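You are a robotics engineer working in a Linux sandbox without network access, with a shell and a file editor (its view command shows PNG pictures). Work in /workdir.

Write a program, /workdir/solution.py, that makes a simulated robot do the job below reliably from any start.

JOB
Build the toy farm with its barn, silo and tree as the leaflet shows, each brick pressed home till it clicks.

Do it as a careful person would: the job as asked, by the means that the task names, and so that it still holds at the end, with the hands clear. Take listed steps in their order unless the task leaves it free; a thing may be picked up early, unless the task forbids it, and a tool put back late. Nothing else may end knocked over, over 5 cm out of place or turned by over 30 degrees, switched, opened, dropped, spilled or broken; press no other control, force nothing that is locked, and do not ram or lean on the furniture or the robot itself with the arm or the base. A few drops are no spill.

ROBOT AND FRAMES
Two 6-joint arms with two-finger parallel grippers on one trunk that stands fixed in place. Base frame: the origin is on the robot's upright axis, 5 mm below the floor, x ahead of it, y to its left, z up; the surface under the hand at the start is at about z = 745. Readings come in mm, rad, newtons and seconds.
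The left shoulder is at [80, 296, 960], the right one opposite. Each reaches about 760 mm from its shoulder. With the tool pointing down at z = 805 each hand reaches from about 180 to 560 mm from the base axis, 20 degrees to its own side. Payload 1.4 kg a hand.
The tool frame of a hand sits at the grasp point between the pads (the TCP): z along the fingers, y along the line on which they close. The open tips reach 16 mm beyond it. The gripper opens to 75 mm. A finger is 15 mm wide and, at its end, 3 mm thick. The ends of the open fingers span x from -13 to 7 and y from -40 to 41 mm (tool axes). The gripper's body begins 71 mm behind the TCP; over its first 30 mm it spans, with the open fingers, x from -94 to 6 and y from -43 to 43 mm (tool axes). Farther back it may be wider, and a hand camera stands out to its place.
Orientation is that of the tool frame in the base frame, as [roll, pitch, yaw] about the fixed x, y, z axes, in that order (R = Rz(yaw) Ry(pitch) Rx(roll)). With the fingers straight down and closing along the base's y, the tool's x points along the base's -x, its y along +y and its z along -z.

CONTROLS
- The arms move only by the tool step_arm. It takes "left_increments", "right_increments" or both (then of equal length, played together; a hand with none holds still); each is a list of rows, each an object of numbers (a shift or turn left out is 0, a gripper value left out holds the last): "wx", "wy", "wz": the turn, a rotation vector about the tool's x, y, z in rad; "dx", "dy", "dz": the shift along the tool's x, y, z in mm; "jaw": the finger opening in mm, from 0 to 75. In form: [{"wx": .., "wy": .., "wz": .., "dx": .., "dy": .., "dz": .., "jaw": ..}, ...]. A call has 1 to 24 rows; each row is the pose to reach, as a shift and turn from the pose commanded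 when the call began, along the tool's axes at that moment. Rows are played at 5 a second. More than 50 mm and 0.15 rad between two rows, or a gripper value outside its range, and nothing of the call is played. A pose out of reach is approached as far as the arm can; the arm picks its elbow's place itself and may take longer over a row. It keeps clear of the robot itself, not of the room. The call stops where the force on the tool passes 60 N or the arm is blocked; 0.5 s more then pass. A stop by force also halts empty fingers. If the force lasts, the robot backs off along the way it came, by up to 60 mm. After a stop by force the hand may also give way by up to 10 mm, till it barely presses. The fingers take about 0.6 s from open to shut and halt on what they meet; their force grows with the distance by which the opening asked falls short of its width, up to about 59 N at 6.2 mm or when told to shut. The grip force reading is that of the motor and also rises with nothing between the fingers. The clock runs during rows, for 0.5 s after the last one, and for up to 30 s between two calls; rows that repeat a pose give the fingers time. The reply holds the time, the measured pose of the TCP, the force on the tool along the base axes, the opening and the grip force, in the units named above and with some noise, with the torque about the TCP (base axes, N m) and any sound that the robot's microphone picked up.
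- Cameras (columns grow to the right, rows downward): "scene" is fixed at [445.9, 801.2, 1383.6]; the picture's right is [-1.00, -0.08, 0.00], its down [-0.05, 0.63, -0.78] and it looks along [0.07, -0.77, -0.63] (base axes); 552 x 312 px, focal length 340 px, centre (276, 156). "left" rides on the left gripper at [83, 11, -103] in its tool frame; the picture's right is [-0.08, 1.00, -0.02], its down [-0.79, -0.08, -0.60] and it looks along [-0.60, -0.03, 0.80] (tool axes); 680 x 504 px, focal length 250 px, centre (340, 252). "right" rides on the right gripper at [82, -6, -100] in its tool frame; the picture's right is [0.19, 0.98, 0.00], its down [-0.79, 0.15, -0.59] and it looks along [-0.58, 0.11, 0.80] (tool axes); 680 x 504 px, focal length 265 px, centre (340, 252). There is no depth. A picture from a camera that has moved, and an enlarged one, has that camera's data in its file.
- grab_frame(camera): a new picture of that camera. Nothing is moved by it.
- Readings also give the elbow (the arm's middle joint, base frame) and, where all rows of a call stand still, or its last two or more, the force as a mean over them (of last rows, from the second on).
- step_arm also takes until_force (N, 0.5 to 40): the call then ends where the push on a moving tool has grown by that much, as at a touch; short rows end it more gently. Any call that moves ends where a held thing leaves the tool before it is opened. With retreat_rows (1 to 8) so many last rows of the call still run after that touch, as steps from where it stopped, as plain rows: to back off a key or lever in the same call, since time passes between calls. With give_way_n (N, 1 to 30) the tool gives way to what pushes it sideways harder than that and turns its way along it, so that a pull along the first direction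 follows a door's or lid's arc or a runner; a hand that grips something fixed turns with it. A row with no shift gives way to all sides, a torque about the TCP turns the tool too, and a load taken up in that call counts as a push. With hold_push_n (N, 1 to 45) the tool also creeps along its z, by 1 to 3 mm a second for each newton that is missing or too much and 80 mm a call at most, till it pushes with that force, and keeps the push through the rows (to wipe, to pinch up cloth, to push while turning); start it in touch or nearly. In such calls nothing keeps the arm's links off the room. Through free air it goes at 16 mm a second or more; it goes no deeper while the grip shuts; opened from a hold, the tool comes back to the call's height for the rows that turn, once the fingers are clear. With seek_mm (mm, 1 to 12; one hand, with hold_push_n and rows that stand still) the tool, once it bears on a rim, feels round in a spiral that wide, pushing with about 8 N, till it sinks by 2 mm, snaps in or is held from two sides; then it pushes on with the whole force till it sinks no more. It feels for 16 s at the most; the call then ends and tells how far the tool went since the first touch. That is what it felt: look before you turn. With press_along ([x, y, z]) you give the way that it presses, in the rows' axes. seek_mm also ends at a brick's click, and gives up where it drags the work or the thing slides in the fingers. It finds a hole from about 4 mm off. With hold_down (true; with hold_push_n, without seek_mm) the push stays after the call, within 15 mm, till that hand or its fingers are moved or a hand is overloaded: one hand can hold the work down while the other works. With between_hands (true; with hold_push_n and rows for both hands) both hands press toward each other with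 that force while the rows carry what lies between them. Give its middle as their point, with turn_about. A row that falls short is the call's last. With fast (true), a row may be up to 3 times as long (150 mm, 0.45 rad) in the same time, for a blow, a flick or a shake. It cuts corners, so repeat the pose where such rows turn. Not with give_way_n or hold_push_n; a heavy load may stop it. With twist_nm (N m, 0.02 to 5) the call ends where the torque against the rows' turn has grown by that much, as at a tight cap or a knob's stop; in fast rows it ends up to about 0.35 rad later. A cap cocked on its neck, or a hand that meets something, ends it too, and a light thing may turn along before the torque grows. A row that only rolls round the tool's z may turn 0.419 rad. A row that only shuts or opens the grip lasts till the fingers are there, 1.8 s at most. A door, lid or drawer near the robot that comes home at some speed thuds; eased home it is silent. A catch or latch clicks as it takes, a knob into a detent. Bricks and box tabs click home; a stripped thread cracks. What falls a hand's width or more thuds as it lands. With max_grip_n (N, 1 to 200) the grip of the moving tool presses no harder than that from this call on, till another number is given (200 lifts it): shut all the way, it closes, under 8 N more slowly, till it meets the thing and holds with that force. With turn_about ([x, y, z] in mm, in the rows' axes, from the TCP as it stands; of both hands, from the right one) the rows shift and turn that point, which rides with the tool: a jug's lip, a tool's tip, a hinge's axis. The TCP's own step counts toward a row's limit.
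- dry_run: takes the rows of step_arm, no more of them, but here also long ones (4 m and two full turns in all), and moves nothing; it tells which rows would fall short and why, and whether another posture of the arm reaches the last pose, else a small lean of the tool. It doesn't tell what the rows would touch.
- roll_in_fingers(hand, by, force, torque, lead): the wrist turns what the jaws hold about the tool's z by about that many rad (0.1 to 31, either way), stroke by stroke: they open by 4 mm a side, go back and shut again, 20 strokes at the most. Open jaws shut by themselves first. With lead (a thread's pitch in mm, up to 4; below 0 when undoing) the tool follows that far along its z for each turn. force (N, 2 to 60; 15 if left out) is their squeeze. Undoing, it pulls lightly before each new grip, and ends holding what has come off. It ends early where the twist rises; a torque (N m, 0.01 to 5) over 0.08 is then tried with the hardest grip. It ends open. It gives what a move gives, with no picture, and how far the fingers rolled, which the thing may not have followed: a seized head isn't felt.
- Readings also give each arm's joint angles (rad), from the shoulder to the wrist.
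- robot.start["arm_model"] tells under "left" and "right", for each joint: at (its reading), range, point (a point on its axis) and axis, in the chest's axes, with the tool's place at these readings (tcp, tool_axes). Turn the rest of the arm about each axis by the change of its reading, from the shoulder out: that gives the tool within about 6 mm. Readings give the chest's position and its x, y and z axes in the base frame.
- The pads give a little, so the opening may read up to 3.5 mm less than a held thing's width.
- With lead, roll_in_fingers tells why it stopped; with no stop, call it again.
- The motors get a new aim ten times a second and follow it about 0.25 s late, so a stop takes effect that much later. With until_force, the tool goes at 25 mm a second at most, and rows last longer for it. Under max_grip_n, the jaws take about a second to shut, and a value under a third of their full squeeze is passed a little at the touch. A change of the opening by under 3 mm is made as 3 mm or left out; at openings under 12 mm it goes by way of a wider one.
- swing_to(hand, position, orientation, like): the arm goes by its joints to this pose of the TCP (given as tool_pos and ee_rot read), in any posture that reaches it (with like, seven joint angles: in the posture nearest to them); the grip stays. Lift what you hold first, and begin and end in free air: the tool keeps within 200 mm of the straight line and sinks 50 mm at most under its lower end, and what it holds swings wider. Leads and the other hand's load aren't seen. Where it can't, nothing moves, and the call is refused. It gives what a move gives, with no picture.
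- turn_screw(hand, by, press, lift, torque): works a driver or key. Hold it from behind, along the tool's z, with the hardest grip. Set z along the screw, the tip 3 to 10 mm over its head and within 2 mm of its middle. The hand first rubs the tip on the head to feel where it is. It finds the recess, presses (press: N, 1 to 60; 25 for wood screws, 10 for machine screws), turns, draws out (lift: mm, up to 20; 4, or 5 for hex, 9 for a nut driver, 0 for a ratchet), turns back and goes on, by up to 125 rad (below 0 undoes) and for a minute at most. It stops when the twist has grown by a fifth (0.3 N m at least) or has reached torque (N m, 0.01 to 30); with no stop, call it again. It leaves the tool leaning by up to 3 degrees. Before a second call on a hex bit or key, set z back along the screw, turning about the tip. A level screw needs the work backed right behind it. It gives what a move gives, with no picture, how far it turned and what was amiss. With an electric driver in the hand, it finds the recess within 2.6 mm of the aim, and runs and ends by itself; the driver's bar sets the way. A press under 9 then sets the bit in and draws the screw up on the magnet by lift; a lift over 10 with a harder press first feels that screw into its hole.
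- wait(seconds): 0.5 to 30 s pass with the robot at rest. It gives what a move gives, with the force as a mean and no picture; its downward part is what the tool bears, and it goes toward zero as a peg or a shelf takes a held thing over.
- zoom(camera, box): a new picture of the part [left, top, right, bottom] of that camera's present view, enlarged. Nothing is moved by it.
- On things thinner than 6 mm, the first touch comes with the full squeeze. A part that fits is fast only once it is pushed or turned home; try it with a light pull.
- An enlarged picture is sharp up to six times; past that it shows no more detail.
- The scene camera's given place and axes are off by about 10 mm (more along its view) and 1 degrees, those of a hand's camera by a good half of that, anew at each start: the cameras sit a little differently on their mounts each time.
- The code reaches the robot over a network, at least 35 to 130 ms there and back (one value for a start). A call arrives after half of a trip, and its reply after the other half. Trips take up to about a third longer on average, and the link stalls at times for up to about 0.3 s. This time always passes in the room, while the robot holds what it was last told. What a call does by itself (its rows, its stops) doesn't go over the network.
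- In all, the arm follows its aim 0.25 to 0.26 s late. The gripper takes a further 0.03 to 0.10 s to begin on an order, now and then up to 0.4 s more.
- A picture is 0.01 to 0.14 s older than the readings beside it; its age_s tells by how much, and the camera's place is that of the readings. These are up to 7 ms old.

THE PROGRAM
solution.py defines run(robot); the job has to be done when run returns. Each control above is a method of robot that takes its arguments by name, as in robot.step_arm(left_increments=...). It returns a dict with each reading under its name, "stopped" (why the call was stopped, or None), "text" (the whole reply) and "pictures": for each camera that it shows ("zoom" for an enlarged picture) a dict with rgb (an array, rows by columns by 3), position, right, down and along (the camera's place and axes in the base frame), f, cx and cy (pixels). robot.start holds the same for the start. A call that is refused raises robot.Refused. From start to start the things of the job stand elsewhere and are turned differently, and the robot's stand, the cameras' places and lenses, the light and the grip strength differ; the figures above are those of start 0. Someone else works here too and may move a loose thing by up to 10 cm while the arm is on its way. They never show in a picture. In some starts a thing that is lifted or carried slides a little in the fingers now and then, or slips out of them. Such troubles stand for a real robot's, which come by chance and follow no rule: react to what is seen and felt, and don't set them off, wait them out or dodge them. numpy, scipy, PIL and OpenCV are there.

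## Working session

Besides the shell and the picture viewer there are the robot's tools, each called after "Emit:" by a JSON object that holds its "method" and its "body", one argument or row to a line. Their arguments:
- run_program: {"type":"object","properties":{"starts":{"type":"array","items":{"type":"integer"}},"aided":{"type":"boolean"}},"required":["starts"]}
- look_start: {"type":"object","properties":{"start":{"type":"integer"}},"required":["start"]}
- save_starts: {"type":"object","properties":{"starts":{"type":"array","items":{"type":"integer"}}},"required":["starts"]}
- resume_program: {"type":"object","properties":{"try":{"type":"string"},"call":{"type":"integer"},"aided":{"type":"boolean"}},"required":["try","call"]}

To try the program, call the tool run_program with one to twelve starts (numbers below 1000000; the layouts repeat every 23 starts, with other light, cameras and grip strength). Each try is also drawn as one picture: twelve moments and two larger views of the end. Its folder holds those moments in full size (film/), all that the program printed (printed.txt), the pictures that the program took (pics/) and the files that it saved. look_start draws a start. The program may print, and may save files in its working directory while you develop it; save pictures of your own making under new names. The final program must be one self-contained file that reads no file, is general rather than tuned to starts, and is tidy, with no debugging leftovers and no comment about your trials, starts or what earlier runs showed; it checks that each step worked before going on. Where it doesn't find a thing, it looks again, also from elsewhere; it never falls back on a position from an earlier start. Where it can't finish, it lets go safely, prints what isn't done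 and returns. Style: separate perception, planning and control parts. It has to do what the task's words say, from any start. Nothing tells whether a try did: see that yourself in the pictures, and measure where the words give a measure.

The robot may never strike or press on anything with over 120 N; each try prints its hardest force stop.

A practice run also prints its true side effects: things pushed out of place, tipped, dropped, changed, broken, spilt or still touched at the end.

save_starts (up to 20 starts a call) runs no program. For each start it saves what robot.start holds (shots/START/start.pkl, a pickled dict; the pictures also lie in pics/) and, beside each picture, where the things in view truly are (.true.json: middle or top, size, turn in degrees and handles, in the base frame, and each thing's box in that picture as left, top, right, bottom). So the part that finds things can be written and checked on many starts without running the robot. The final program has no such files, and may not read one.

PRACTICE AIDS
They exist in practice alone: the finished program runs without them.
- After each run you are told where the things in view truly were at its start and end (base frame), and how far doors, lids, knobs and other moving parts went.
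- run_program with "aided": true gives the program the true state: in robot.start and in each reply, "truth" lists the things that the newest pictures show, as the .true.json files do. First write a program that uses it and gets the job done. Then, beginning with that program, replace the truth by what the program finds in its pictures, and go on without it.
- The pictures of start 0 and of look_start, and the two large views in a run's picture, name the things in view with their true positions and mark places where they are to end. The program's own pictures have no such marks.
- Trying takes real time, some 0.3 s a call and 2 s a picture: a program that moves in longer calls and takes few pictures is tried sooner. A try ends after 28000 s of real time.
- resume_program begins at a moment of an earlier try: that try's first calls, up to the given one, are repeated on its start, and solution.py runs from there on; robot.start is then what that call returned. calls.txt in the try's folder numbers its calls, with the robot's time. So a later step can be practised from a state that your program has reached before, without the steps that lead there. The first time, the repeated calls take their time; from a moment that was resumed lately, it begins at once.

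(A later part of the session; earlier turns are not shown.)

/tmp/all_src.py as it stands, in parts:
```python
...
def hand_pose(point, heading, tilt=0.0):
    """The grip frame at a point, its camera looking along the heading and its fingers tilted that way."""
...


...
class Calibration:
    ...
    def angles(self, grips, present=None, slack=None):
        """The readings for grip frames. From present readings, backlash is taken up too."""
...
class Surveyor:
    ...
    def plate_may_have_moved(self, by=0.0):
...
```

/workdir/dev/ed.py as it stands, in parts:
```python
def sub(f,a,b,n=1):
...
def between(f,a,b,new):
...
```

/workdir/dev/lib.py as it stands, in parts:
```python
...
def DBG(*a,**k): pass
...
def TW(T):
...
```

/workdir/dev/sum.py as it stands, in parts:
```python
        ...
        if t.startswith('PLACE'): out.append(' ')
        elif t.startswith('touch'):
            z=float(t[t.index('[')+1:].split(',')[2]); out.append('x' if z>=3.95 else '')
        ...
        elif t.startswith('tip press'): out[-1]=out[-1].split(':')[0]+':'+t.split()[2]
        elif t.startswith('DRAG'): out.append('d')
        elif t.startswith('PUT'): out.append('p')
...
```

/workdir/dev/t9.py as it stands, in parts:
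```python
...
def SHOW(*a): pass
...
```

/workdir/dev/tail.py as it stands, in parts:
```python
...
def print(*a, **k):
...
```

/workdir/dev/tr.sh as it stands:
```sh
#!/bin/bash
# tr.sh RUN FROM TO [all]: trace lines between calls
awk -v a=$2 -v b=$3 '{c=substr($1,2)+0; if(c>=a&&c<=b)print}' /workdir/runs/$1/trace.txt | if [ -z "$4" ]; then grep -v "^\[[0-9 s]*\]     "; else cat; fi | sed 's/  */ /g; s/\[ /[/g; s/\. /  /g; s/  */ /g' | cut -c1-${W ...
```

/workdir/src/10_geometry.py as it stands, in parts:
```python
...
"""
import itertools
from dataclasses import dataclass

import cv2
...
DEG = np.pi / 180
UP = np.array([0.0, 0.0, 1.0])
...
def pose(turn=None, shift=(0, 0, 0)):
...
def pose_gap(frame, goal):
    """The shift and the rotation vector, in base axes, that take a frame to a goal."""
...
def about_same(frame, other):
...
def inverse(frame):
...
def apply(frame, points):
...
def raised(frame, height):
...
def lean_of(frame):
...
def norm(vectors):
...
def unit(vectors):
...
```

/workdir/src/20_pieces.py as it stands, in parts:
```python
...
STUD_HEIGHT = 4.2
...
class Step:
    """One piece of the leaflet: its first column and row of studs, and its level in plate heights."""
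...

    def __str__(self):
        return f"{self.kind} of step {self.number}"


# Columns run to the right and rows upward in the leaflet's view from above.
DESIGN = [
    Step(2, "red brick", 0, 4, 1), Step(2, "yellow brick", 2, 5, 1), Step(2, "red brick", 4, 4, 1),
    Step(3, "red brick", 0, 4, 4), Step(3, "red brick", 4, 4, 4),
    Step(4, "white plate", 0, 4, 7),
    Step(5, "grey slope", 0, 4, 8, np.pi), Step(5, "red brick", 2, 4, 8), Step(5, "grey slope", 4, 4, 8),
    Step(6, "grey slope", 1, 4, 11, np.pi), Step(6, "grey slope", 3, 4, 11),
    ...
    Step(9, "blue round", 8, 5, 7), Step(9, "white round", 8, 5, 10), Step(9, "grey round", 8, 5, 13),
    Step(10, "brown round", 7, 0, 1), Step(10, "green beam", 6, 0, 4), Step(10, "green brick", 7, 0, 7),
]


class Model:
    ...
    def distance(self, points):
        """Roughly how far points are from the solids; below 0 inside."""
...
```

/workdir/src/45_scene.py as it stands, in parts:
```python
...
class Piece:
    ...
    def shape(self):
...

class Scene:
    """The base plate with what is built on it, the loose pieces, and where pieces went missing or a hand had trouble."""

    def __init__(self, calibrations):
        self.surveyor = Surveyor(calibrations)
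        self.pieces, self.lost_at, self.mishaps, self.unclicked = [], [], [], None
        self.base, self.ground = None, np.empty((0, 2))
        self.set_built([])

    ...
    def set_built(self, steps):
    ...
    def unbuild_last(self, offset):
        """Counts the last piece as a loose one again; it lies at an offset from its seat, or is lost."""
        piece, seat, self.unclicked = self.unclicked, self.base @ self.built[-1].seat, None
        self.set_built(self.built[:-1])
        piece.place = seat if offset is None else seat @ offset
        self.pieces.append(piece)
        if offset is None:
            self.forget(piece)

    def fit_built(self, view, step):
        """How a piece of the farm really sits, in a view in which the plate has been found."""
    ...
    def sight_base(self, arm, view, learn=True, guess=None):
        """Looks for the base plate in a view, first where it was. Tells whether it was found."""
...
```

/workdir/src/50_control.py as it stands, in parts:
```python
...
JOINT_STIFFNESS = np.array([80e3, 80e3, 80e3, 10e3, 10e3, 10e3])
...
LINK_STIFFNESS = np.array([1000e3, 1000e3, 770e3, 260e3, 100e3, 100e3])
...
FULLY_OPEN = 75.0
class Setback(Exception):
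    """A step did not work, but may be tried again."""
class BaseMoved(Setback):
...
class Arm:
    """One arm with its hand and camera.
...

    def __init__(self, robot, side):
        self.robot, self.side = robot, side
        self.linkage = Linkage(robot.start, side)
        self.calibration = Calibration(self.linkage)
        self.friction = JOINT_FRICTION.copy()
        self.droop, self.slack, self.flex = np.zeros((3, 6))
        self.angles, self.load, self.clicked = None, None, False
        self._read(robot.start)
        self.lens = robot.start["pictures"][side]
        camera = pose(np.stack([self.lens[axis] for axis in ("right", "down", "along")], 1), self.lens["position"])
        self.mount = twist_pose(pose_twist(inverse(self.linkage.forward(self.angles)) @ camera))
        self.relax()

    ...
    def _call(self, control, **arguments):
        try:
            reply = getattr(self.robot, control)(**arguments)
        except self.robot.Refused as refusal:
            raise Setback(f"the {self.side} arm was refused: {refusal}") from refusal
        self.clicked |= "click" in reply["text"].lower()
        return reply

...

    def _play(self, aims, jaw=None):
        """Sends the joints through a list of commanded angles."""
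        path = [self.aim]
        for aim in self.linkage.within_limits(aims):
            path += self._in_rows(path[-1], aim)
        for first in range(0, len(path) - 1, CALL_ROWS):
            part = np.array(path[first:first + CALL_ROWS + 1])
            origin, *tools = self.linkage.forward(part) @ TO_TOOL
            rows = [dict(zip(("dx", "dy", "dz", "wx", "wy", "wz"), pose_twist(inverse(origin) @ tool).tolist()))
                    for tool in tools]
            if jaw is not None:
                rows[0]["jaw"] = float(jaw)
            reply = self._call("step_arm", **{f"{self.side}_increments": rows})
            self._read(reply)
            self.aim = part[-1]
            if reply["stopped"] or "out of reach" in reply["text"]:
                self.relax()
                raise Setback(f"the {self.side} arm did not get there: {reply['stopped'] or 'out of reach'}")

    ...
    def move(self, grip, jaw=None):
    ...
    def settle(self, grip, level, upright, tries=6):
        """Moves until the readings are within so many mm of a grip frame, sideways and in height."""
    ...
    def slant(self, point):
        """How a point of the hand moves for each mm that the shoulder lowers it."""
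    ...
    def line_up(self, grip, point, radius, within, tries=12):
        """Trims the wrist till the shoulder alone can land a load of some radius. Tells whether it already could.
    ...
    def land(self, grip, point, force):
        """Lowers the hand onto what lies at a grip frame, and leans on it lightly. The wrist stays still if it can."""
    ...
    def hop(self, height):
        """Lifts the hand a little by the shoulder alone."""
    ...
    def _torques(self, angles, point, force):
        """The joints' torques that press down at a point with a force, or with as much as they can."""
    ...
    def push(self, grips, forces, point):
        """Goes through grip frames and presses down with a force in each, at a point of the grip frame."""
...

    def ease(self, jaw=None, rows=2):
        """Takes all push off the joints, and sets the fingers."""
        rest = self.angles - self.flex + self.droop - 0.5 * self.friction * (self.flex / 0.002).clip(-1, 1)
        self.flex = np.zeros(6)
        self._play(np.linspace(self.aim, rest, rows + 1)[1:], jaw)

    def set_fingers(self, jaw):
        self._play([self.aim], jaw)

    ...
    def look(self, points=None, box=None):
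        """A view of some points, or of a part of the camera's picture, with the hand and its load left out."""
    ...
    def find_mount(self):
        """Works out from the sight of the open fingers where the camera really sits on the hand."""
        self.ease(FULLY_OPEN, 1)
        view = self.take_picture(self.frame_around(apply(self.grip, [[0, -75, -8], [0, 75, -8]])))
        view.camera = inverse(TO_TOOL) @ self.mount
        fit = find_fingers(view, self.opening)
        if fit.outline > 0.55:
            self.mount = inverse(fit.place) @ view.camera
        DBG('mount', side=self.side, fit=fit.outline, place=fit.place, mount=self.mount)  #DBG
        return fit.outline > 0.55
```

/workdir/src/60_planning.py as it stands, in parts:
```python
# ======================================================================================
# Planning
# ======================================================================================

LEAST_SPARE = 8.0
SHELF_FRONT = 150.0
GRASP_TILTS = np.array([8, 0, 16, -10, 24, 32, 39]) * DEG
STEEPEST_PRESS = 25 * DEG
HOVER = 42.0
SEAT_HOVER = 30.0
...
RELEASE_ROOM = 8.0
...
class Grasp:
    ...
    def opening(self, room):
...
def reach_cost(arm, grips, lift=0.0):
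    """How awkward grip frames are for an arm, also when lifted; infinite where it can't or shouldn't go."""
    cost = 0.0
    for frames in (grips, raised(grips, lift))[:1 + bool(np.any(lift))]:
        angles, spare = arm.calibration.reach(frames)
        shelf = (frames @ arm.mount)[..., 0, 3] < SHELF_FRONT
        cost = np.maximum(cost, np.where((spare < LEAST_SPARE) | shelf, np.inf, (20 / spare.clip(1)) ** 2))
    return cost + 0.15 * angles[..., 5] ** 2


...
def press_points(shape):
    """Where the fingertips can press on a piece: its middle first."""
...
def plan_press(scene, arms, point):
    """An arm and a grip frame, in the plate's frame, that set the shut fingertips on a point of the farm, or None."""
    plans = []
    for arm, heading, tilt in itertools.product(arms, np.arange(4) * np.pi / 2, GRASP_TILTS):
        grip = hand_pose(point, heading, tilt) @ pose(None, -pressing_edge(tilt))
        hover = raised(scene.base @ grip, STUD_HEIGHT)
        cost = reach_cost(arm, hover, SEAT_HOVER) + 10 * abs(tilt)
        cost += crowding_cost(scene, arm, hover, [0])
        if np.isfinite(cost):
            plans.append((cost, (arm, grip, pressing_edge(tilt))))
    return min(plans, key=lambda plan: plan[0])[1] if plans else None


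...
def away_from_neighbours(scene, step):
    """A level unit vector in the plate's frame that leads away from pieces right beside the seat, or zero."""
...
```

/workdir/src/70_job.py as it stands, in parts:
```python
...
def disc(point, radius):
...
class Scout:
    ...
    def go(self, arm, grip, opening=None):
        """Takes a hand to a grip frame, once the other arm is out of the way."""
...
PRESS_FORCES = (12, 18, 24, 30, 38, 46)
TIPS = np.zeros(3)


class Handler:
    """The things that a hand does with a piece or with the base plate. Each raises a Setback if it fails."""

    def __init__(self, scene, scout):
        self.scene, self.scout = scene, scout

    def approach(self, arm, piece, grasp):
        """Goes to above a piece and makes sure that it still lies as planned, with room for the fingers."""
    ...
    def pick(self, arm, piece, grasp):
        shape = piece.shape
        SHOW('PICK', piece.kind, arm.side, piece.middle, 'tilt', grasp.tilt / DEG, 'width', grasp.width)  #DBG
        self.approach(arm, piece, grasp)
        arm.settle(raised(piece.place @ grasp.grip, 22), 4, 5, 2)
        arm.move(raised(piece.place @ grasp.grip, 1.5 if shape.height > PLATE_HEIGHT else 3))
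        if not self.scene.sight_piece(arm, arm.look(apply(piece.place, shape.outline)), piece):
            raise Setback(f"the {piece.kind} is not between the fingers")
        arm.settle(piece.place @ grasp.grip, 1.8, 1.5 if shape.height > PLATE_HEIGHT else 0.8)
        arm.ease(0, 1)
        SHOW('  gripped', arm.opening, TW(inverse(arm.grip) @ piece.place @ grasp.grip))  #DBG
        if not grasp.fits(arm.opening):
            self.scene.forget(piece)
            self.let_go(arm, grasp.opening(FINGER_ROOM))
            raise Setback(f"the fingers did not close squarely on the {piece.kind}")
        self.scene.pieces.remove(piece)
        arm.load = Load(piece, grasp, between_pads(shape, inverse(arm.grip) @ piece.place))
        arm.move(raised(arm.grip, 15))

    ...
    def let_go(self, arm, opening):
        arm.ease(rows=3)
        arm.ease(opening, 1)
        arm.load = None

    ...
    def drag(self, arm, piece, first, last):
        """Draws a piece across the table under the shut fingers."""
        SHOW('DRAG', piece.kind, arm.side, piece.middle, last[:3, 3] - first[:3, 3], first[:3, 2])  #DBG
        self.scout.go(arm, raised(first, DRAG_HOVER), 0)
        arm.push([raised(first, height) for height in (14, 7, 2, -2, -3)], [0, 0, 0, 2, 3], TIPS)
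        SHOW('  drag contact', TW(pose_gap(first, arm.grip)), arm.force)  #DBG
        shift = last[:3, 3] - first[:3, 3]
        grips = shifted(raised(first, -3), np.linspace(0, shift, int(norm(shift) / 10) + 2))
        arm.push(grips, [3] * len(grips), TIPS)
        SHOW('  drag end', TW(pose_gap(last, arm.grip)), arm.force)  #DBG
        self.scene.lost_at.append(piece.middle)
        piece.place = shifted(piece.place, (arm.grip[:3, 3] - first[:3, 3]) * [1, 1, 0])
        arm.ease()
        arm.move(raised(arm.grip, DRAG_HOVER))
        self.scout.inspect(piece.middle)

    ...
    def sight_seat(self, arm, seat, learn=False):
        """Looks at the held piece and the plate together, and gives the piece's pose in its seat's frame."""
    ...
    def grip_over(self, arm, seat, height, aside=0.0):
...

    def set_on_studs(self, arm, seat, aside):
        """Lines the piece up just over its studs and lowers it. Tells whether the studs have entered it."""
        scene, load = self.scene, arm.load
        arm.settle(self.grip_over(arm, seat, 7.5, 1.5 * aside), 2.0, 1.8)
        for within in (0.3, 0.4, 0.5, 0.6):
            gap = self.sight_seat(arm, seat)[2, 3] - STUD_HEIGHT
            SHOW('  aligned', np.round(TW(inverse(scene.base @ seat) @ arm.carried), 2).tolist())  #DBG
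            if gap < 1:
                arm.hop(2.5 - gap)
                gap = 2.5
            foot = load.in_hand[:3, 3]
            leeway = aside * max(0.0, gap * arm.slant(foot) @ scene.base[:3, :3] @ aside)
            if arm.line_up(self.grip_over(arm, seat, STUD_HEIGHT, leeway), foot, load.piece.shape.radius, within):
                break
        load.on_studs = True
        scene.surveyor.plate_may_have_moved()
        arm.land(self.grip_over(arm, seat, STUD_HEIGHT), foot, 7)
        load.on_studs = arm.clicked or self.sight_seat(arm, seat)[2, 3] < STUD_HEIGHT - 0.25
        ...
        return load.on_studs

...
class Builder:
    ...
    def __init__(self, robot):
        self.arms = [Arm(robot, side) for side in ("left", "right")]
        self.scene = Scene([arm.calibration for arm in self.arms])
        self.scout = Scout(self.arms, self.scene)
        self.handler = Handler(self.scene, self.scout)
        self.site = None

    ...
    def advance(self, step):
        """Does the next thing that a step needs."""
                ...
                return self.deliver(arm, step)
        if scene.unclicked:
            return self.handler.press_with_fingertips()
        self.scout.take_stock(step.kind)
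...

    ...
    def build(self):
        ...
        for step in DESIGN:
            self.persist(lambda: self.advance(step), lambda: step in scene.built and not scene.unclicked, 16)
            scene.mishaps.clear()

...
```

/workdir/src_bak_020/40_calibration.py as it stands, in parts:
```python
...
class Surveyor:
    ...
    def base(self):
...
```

```bash
cd /workdir && for f in runs/02[15]*/trace.txt; do grep -v "in hand\|sighting\|  settle\|line up\|aligned" $f | grep -B2 -A2 "pop\|click, click" | sed "s/  */ /g; s/^/${f:14:3} /" | cut -c1-125; done
```

```text
100 [350 400s] hover [ 0.7 -0.4 17.9 0.3 -0.1 0.3]
100 [372 415s] touch grey slope [-4.24, -0.07, 2.13, 0.14, 11.9, 0.07] [-1.6 0. 7.1] 0.0
100 [373 417s] TEXT step_arm ['heard: click, pop']
100 [373 417s] press grey slope 12 [-1.1 1.4 11.7]
100 [376 421s] ferry cost 11.51
104 [374 442s] TEXT step_arm ['heard: click']
104 [374 442s] press red brick 12 [ 0.7 -0.9 11.5]
104 [375 443s] TEXT step_arm ['heard: pop']
104 [377 446s] PICK grey slope right [ 437.7 -331.8 744.7] tilt 16.0 width 47.5
104 [380 455s] close look 0.83 0.91 [-0. 0. 0. -0. -0. 0.] z 0.7
104 --
104 [502 588s] touch white tile [0.29, -1.88, 6.19, 0.08, -0.03, 0.26] [-0.4 0.6 10.2] 0.0
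104 [553 628s] touch white tile [-0.72, 0.45, 3.83, 0.53, 0.03, -0.04] [-2.6 2.2 9. ] 0.0
104 [555 630s] TEXT step_arm ['heard: click, click']
104 [555 630s] press white tile 18 [ 0.9 -0.5 17. ]
104 [558 634s] PICK blue round left [423. 497.9 743. ] tilt 8.0 width 31.5
109 [788 986s] TEXT step_arm ['heard: click']
109 [788 986s] touch white round [0.58, 0.15, 2.5, 0.12, 0.47, 0.25] [-0.1 0. 7.4] 0.0
109 [790 989s] TEXT step_arm ['heard: pop']
109 [791 990s] PICK white round left [610.3 396.3 750.1] tilt 24.0 width 31.5
109 [793 995s] close look 0.89 1.07 [ 0. 0. -0. -0. 0. 0.] z -0.45sed: -e expression #1, char 20: unknown option to 's'
sed: -e expression #1, char 20: unknown option to 's'
sed: -e expression #1, char 20: unknown option to 's'
sed: -e expression #1, char 20: unknown option to 's'
sed: -e expression #1, char 20: unknown option to 's'
sed: -e expression #1, char 20: unknown option to 's'
sed: -e expression #1, char 20: unknown option to 's'
sed: -e expression #1, char 20: unknown option to 's'
```

```bash
cd /workdir && for f in runs/021*/trace.txt; do grep -v "in hand\|sighting\|  settle\|line up\|aligned" $f | grep -B3 -A1 "pop\|click, click" | sed "s/  */ /g; s/^/${f:14:2} /" | cut -c1-125; done; grep "TEXT\|touch" runs/025_start109/trace.txt | awk '{c=substr($1,2)+0} c>780' | sed 's/  */ /g' | cut -c1-110;  W=130 dev/tr.sh 025_start104 368 376 | grep -v "sighting\|slid\|in hand"; cat runs/01[5-9]*/trace.txt | grep -o "heard: [a-z, ]*" | sort | uniq -c
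```

```text
53 [698 890s] PLACE grey round of step 9 left [0. 0. 0.]
53 [700 893s] hover [ 0.7 -2.1 21.8 -0.5 -0.3 -0.7]
53 [720 910s] touch white round [1.02, -0.53, 2.23, -0.73, -1.14, -0.6] [0.2 0.1 7.8] 0.0
53 [721 911s] TEXT step_arm ['heard: click, pop']
53 [721 911s] press white round 12 [-4.5 2.9 9.5]
53 [723 914s] TEXT step_arm ['heard: pop']
53 [724 915s] PICK brown round left [ 358. -109.1 751.9] tilt 16.0 width 31.5
59 [610 712s] gripped 30.6 [ 0. 1.6 0.3 -0.3 0. -0.1]
59 [611 713s] PLACE blue round of step 9 left [0. 0. 0.]
59 [613 717s] hover [-1.9 -0.8 17.8 0.1 0.3 -0.3]
59 [626 726s] TEXT step_arm ['heard: pop, click']
59 [626 726s] touch blue round [0.34, 0.01, 0.29, 0.56, 0.15, -0.1] [0. 0.1 7.4] 0.0
59 --
59 [655 772s] gripped 30.6 [-0.1 0.1 -0.5 -0. -0.2 0. ]
59 [656 772s] PLACE white round of step 9 left [0. 0. 0.]
59 [658 776s] hover [-1.3 -0.1 19.1 0.5 -0.3 -0.3]
59 [669 784s] TEXT step_arm ['heard: click, click']
59 [669 784s] touch white round [0.35, -0.09, 0.83, 0.51, -0.6, -0.28] [-3.8 2.2 8. ] 0.0
[788 986s] TEXT step_arm ['heard: click']
[788 986s] touch white round [0.58, 0.15, 2.5, 0.12, 0.47, 0.25] [-0.1 0. 7.4] 0.0
[790 989s] TEXT step_arm ['heard: pop']
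[816 1016s] TEXT step_arm ['heard: click']
[816 1016s] touch white round [-0.08, 0.07, 4.35, 0.62, -0.33, -0.26] [-2. 0.6 8.4] 0.0
[858 1069s] touch brown round [1.26, 0.28, 2.27, -0.02, 0.42, 0.0] [-0.9 -1.4 8.3] 0.0
[859 1071s] TEXT step_arm ['heard: click']
[891 1108s] touch green beam [0.37, -0.02, 0.67, 0.32, -0.44, 0.29] [-0.6 0.7 8. ] 0.0
[892 1109s] TEXT step_arm ['heard: click']
[911 1131s] touch green brick [-0.7, -0.26, 4.06, -0.09, 0.2, -0.3] [-3.4 1.3 10.3] 0.0
[917 1136s] TEXT step_arm ['heard: click']
[917 1136s] touch green brick [0.02, 0.51, 1.71, -0.09, 0.26, -0.32] [-3. 1.8 9.1] 0.0
[368 437s] aligned [2.65, -0.31, 6.52, -0.2, -0.13, -0.13]
[371 439s] aligned [0.12, 0.67, 5.6, -0.0, 0.53, 0.03]
[373 441s] touch red brick [-0.25, -0.03, 2.83, -0.15, 0.54, -0.0] [1.2 -0.6 8 ] 0.24
[374 442s] TEXT step_arm ['heard: click']
[374 442s] press red brick 12 [0.7 -0.9 11.5]
[375 443s] TEXT step_arm ['heard: pop']
    132 heard: click
      1 heard: click, pop
      1 heard: pop
```

```bash
cd /workdir && cp -r src src_bak_025
cat > /tmp/e4.py <<'EOF'
exec(open('/workdir/dev/ed.py').read())
sub('src/10_geometry.py','import itertools\n','import itertools\nimport re\n')
# ---- ear
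sub('src/45_scene.py','''class Scene:''','''class Ear:
    """Counts the joints between pieces that have yet to click. A click closes one, and a pop opens one again."""

    def __init__(self):
        self.open_joints, self.clicked = 0, False

    def count(self, change):
        self.open_joints = max(0, self.open_joints + change)

    def listen(self, text):
        for sound in re.findall(r"\\b(click|pop)\\b", text.lower()):
            self.count(1 if sound == "pop" else -1)
            self.clicked |= sound == "click"


class Scene:''')
sub('src/45_scene.py','''        self.pieces, self.lost_at, self.mishaps, self.unclicked = [], [], [], None
''','''        self.pieces, self.lost_at, self.mishaps, self.last_piece = [], [], [], None
''')
sub('src/45_scene.py','''        piece, seat, self.unclicked = self.unclicked, self.base @ self.built[-1].seat, None
''','''        piece, seat = self.last_piece, self.base @ self.built[-1].seat
''')
sub('src/50_control.py','''    def __init__(self, robot, side):
        self.robot, self.side = robot, side''','''    def __init__(self, robot, side, ear):
        self.robot, self.side, self.ear = robot, side, ear''')
sub('src/50_control.py','self.angles, self.load, self.clicked = None, None, False','self.angles = self.load = None')
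sub('src/50_control.py','''        self.clicked |= "click" in reply["text"].lower()
''','''        self.ear.listen(reply["text"])
''')
sub('src/50_control.py','''    def _play(self, aims, jaw=None):''','''    def _play(self, aims, jaw=None, jaw_row=0):''')
sub('src/50_control.py','rows[0]["jaw"]','rows[jaw_row]["jaw"]')
between('src/50_control.py','''    def ease(self''','''    def set_fingers''','''    def _gently_to(self, aim):
        """Commanded angles that change the push by a few newtons a row."""
        return np.linspace(self.aim, aim, int(np.abs(aim - self.aim).max() / 0.03) + 2)[1:]

    def _at_rest(self):
        return self.angles - self.flex + self.droop - 0.5 * self.friction * (self.flex / 0.002).clip(-1, 1)

    def ease(self, jaw=None):
        """Takes all push off the joints, and sets the fingers."""
        rest, self.flex = self._at_rest(), np.zeros(6)
        self._play(self._gently_to(rest), jaw)

    def release(self, jaw, point):
        """Opens the fingers just as the push at a point fades, so that they never pull at what they have pressed on."""
        free = self.angles - self.flex
        torques = self._torques(free, apply(self.grip, point), 7) * self.flex.any()
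        flex = torques / LINK_STIFFNESS
        light = free + self.droop + flex + torques / JOINT_STIFFNESS - self.friction * (flex / 0.002).clip(-1, 1)
        rest, self.flex = self._at_rest(), np.zeros(6)
        self._play([*self._gently_to(light), light, rest], jaw, -1)

''')
# ---- planning
sub('src/60_planning.py','''        shelf = (frames @ arm.mount)[..., 0, 3] < SHELF_FRONT
        cost = np.maximum(cost, np.where((spare < LEAST_SPARE) | shelf, np.inf, (20 / spare.clip(1)) ** 2))
    return cost + 0.15 * angles[..., 5] ** 2
''','''        tips, camera = frames[..., :2, 3], (frames @ arm.mount)[..., :2, 3]
        cramped = np.maximum((angles[..., 2] - EASY_FOLD) / 0.1, (TRUNK_ROOM - np.minimum(norm(tips), norm(camera) + 70)) / 25)
        strain = (20 / spare.clip(1)) ** 2 + cramped.clip(0) ** 2
        cost = np.maximum(cost, np.where((spare < LEAST_SPARE) | (camera[..., 0] < SHELF_FRONT), np.inf, strain))
    return cost + 0.15 * angles[..., 5] ** 2
''')
sub('src/60_planning.py','SHELF_FRONT = 150.0\n','SHELF_FRONT = 150.0\nTRUNK_ROOM = 300.0\nEASY_FOLD = 2.42\n')
sub('src/60_planning.py','''    plans = []
    for arm, heading, tilt in itertools.product(arms, np.arange(4) * np.pi / 2, GRASP_TILTS):
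        grip = hand_pose(point, heading, tilt) @''','''    if scene.farm.distance(point + UP[None] * 3)[0] < 0:
        return None
    plans = []
    for arm, heading, tilt in itertools.product(arms, np.arange(4) * np.pi / 2, GRASP_TILTS):
        grip = hand_pose(point, heading, tilt) @''')
sub('src/20_pieces.py','''    def __str__(self):
        return f"{self.kind} of step {self.number}"
''','''    def __str__(self):
        return f"{self.kind} of step {self.number}"

    def bears(self, other):
        gap = other.seat[:3, 3] - self.seat[:3, 3]
        return abs(gap[2] - self.shape.height) < 1 and (np.abs(gap[:2]) < self.shape.half + other.shape.half).all()
''')
sub('src/20_pieces.py','''Step(10, "green brick", 7, 0, 7),
]
''','''Step(10, "green brick", 7, 0, 7),
]
TOP_PIECES = [step for step in DESIGN if not any(map(step.bears, DESIGN))]
''')
# ---- job
s=open('/workdir/src/70_job.py').read()
s=s.replace('arm.ease(rows=3)','arm.ease()').replace('arm.ease(0, 1)','arm.ease(0)').replace('arm.ease(opening, 1)','arm.ease(opening)')
open('/workdir/src/70_job.py','w').write(s)
sub('src/50_control.py','self.ease(FULLY_OPEN, 1)','self.ease(FULLY_OPEN)')
sub('src/70_job.py','''TIPS = np.zeros(3)

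''','''TIPS = np.zeros(3)
# Heights above its seat at which a piece is seen to be home, and to ride on the studs' rims.
HOME, ON_RIMS = 1.2, 3.3


def studs_entered(off):
    """Whether a piece that rests at this pose in its seat's frame has the studs in it."""
    return off[2, 3] + 0.8 * max(norm(off[:2, 3]) - 0.45, 0) < STUD_HEIGHT - 0.3 and lean_of(off) < 3 * DEG

''')
sub('src/70_job.py','''    def __init__(self, scene, scout):
        self.scene, self.scout = scene, scout
''','''    def __init__(self, scene, scout, ear):
        self.scene, self.scout, self.ear = scene, scout, ear
        self.press_again = False

    @property
    def all_home(self):
        return not self.press_again and not self.ear.open_joints
''')
between('src/70_job.py','''    def set_on_studs(''','''

# ======================================================================================
# The job: what to do next''','''    def set_on_studs(self, arm, seat, aside, nudge):
        """Lines the piece up just over its studs, lowers it, and gives its pose in its seat's frame."""
        scene, load = self.scene, arm.load
        arm.settle(self.grip_over(arm, seat, 7.5, 1.5 * aside), 2.0, 1.8)
        for within in (0.3, 0.4, 0.5, 0.6):
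            off = self.sight_seat(arm, seat)
            SHOW('  aligned', np.round(TW(off), 2).tolist())  #DBG
            gap, foot = off[2, 3] - STUD_HEIGHT, load.in_hand[:3, 3]
            if studs_entered(raised(off, 0.3)):
                break
            if lean_of(off) > 2.5 * DEG:
                arm.settle(self.grip_over(arm, seat, 8, 2.5 * aside), 1.5, 1.8)
                continue
            if gap < 1:
                arm.hop(2.5 - gap)
                gap = 2.5
            leeway = aside * max(0.0, gap * arm.slant(foot) @ scene.base[:3, :3] @ aside)
            if arm.line_up(self.grip_over(arm, seat, STUD_HEIGHT, leeway + nudge), foot, load.piece.shape.radius, within):
                break
        load.on_studs, self.ear.clicked = True, False
        self.ear.count(1)
        scene.surveyor.plate_may_have_moved()
        arm.land(self.grip_over(arm, seat, STUD_HEIGHT, nudge), foot, 7)
        off = self.sight_seat(arm, seat)
        SHOW('  touch', load.piece.kind, np.round(TW(off), 2).tolist(), arm.force)  #DBG
        return off

    def press_held(self, arm, seat, height, insist):
        """Presses the piece down harder and harder, keeping it square. Tells whether it has gone past the studs' rims."""
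        for force in PRESS_FORCES:
            if height < HOME and (self.ear.clicked or force > 30):
                break
            square = pose(self.grip_over(arm, seat, 0), arm.grip[:3, 3])
            arm.push([square] * 2, [force - 2, force], arm.load.in_hand[:3, 3])
            if self.ear.clicked or force >= 30:
                height = self.sight_seat(arm, seat)[2, 3]
                SHOW('  press' if self.ear.clicked else '  pressed so far', force, np.round(TW(inverse(self.scene.base @ seat) @ arm.carried), 2).tolist(), arm.force)  #DBG
                if force >= 30 and height > ON_RIMS and not insist:
                    return False
        self.press_again = height > HOME
        return True

    def attach(self, arm, seat):
        """Carries the held piece to its seat, presses it onto the studs and lets go."""
        load = arm.load
        aside, nudge = away_from_neighbours(self.scene, load.step), np.zeros(3)
        SHOW('PLACE', load.step, arm.side, aside)  #DBG
        load.tries += 1
        self.scout.go(arm, self.grip_over(arm, seat, SEAT_HOVER if norm(aside) else 18, 4 * aside))
        self.sight_seat(arm, seat, learn=True)
        SHOW('  hover', TW(inverse(self.scene.base @ seat) @ arm.carried))  #DBG
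        if norm(aside):
            arm.settle(self.grip_over(arm, seat, 26, 4 * aside), 2.5, 3)
            arm.move(self.grip_over(arm, seat, 8, 4 * aside))
        for count in range(5):
            off = self.set_on_studs(arm, seat, aside, nudge)
            if (studs_entered(off) or not self.ear.open_joints) and self.press_held(arm, seat, off[2, 3], count > 2):
                return self.leave_on_studs(arm)
            SHOW('  missed')  #DBG
            load.on_studs, nudge = False, -0.35 * unit(seat[:3, :2] @ off[:2, 3])
            self.ear.count(-1)
            arm.ease()
            arm.hop(2.5)
        raise Setback(f"the {load.step} does not go onto its studs")

    def leave_on_studs(self, arm):
        scene, load = self.scene, arm.load
        before = arm.grip  #DBG
        arm.release(load.grasp.opening(RELEASE_ROOM), load.in_hand[:3, 3])
        SHOW('  released', TW(pose_gap(before, arm.grip)), arm.opening)  #DBG
        if arm.opening < load.grasp.width + 2:
            arm.set_fingers(load.grasp.opening(RELEASE_ROOM))
        arm.load, scene.last_piece = None, load.piece
        scene.set_built(scene.built + [load.step])
        self.press_again |= load.step in TOP_PIECES
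        arm.move(raised(arm.grip, 35))

    def sight_built(self, arm, step):
        """The pose of a piece of the farm in its seat's frame, or None if it is not seen there."""
        scene = self.scene
        view = arm.look(np.vstack([apply(scene.base @ step.seat, step.shape.outline),
                                   disc(apply(scene.base, step.seat[:3, 3] * [0.75, 0.75, 0]), 58)]))
        before = scene.base
        if not scene.sight_base(arm, view, False, before) or not about_same(before, scene.base):
            raise BaseMoved()
        fit = scene.fit_built(view, step)
        SHOW('  last built', fit.outline, fit.studs, np.round(TW(inverse(scene.base @ step.seat) @ fit.place), 2).tolist())  #DBG
        return inverse(scene.base @ step.seat) @ fit.place if fit.score > 0.4 else None

    def press_at(self, arm, top, edge):
        """Presses with an edge of the shut fingertips in a grip frame: firmly, and harder while a click is still owed."""
        arm.ease(0)
        arm.settle(raised(top, 5), 1.5, 2)
        self.scene.surveyor.plate_may_have_moved()
        arm.land(top, edge, 7)
        for force in PRESS_FORCES:
            if force < 30 or self.ear.open_joints:
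                arm.push([pose(top, arm.grip[:3, 3])] * 2, [force - 2, force], edge)
                SHOW('  tip press', force, arm.force, TW(pose_gap(top, arm.grip)))  #DBG
        arm.ease()
        arm.move(raised(arm.grip, 24))

    def press_with_fingertips(self, step):
        """Presses a piece of the farm home, with all that lies under it, if its top can be got at.

        A click between two calls goes unheard, so a piece that sits flush and bears the hardest press is home too.
        """
        scene, ear, off = self.scene, self.ear, None
        for point, flush in zip(apply(step.seat, press_points(step.shape)), (0.4, 0.7, 1.0)):
            plan = plan_press(scene, self.scout.arms, point)
            if not plan:
                continue
            arm, grip, edge = plan
            SHOW('TIP PRESS', step, arm.side, point, lean_of(grip) / DEG, 'open', ear.open_joints)  #DBG
            self.scout.go(arm, raised(scene.base @ grip, 24), 40)
            off = self.sight_built(arm, step)
            if step is scene.built[-1] and ear.open_joints and (off is None or norm(off[:2, 3]) > 2.5):
                scene.unbuild_last(off)
                ear.count(-1)
                self.press_again = False
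                raise Setback(f"the {step} is not on its studs")
            off = pose() if off is None else off
            ear.count(off[2, 3] > 1.5 * HOME and not ear.open_joints)
            self.press_at(arm, raised(scene.base @ grip, off[2, 3]), edge)
            if not ear.open_joints or off[2, 3] < flush:
                return
        if off is not None:
            raise Setback(f"the {step} did not click")

    def press_home(self):
        """Presses on the top pieces, the newest first, till all that was loose has clicked."""
        for step in self.scene.built[::-1]:
            self.press_with_fingertips(step)
            if not self.ear.open_joints:
                break
        self.ear.open_joints, self.press_again = 0, False
''')
sub('src/70_job.py','''        self.arms = [Arm(robot, side) for side in ("left", "right")]''','''        ear = Ear()
        self.arms = [Arm(robot, side, ear) for side in ("left", "right")]''')
sub('src/70_job.py','Handler(self.scene, self.scout)','Handler(self.scene, self.scout, ear)')
sub('src/70_job.py','''        if scene.unclicked:
            return self.handler.press_with_fingertips()''','''        if not self.handler.all_home:
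            return self.handler.press_home()''')
sub('src/70_job.py','step in scene.built and not scene.unclicked','step in scene.built and self.handler.all_home')
between('dev/sum.py',"        elif t.startswith('touch'):","        elif t.startswith('DRAG')","""        elif t.startswith('missed'): out.append('x')
        elif t.startswith('TEXT') and 'pop' in t: out.append(f'<POP{c}>')
        elif t.startswith('press '): out.append(t.split()[1])
        elif t.startswith('pressed so far'): out.append('.')
        elif t.startswith('TIP PRESS'): out.append('t' if t.endswith(' 0') else f'T{c}:'); k=len(out)-1
        elif t.startswith('tip press'): out[k]=out[k] if out[k]=='t' and int(t.split()[2])<30 else out[k].split(':')[0]+':'+t.split()[2]
""")
EOF
python /tmp/e4.py && grep -n "clicked\|unclicked\|rows=" src/*.py | grep -v "ear\.\|#DBG" ; python dev/build.py && python -c "
exec(open('dev/lib.py').read()); print([str(s) for s in TOP_PIECES])" && python dev/t9.py 11 18
```

```text
src/45_scene.py:51:        self.open_joints, self.clicked = 0, False
src/45_scene.py:59:            self.clicked |= sound == "click"
src/70_job.py:392:        """Presses on the top pieces, the newest first, till all that was loose has clicked."""
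2433 lines
['yellow brick of step 2', 'white tile of step 7', 'grey round of step 9', 'green brick of step 10']
11 shift [0 0 0] 0 0.6 | L16 L16 R16 L16 L0 L16 r16L24 r32L16 r39L16 R24 r32R24 L16 L8 L8 L0 - - - - - | 25
18 shift [0 0 0] 0 0.6 | L8 R24 R24 L0 L24 L8 L8 R24 R24 L8 R24 L8 L8 L8 DRAG650 - - - - - | 25
```

```bash
cd /workdir && wc -l src/*.py && python dev/build.py && python -c "import ast;ast.parse(open('solution.py').read())"
```

```text
   103 src/10_geometry.py
   183 src/20_pieces.py
   123 src/25_robot.py
   188 src/30_vision.py
   257 src/35_find.py
   130 src/40_calibration.py
   217 src/45_scene.py
   281 src/50_control.py
   354 src/60_planning.py
   538 src/70_job.py
  2374 total
2433 lines
```

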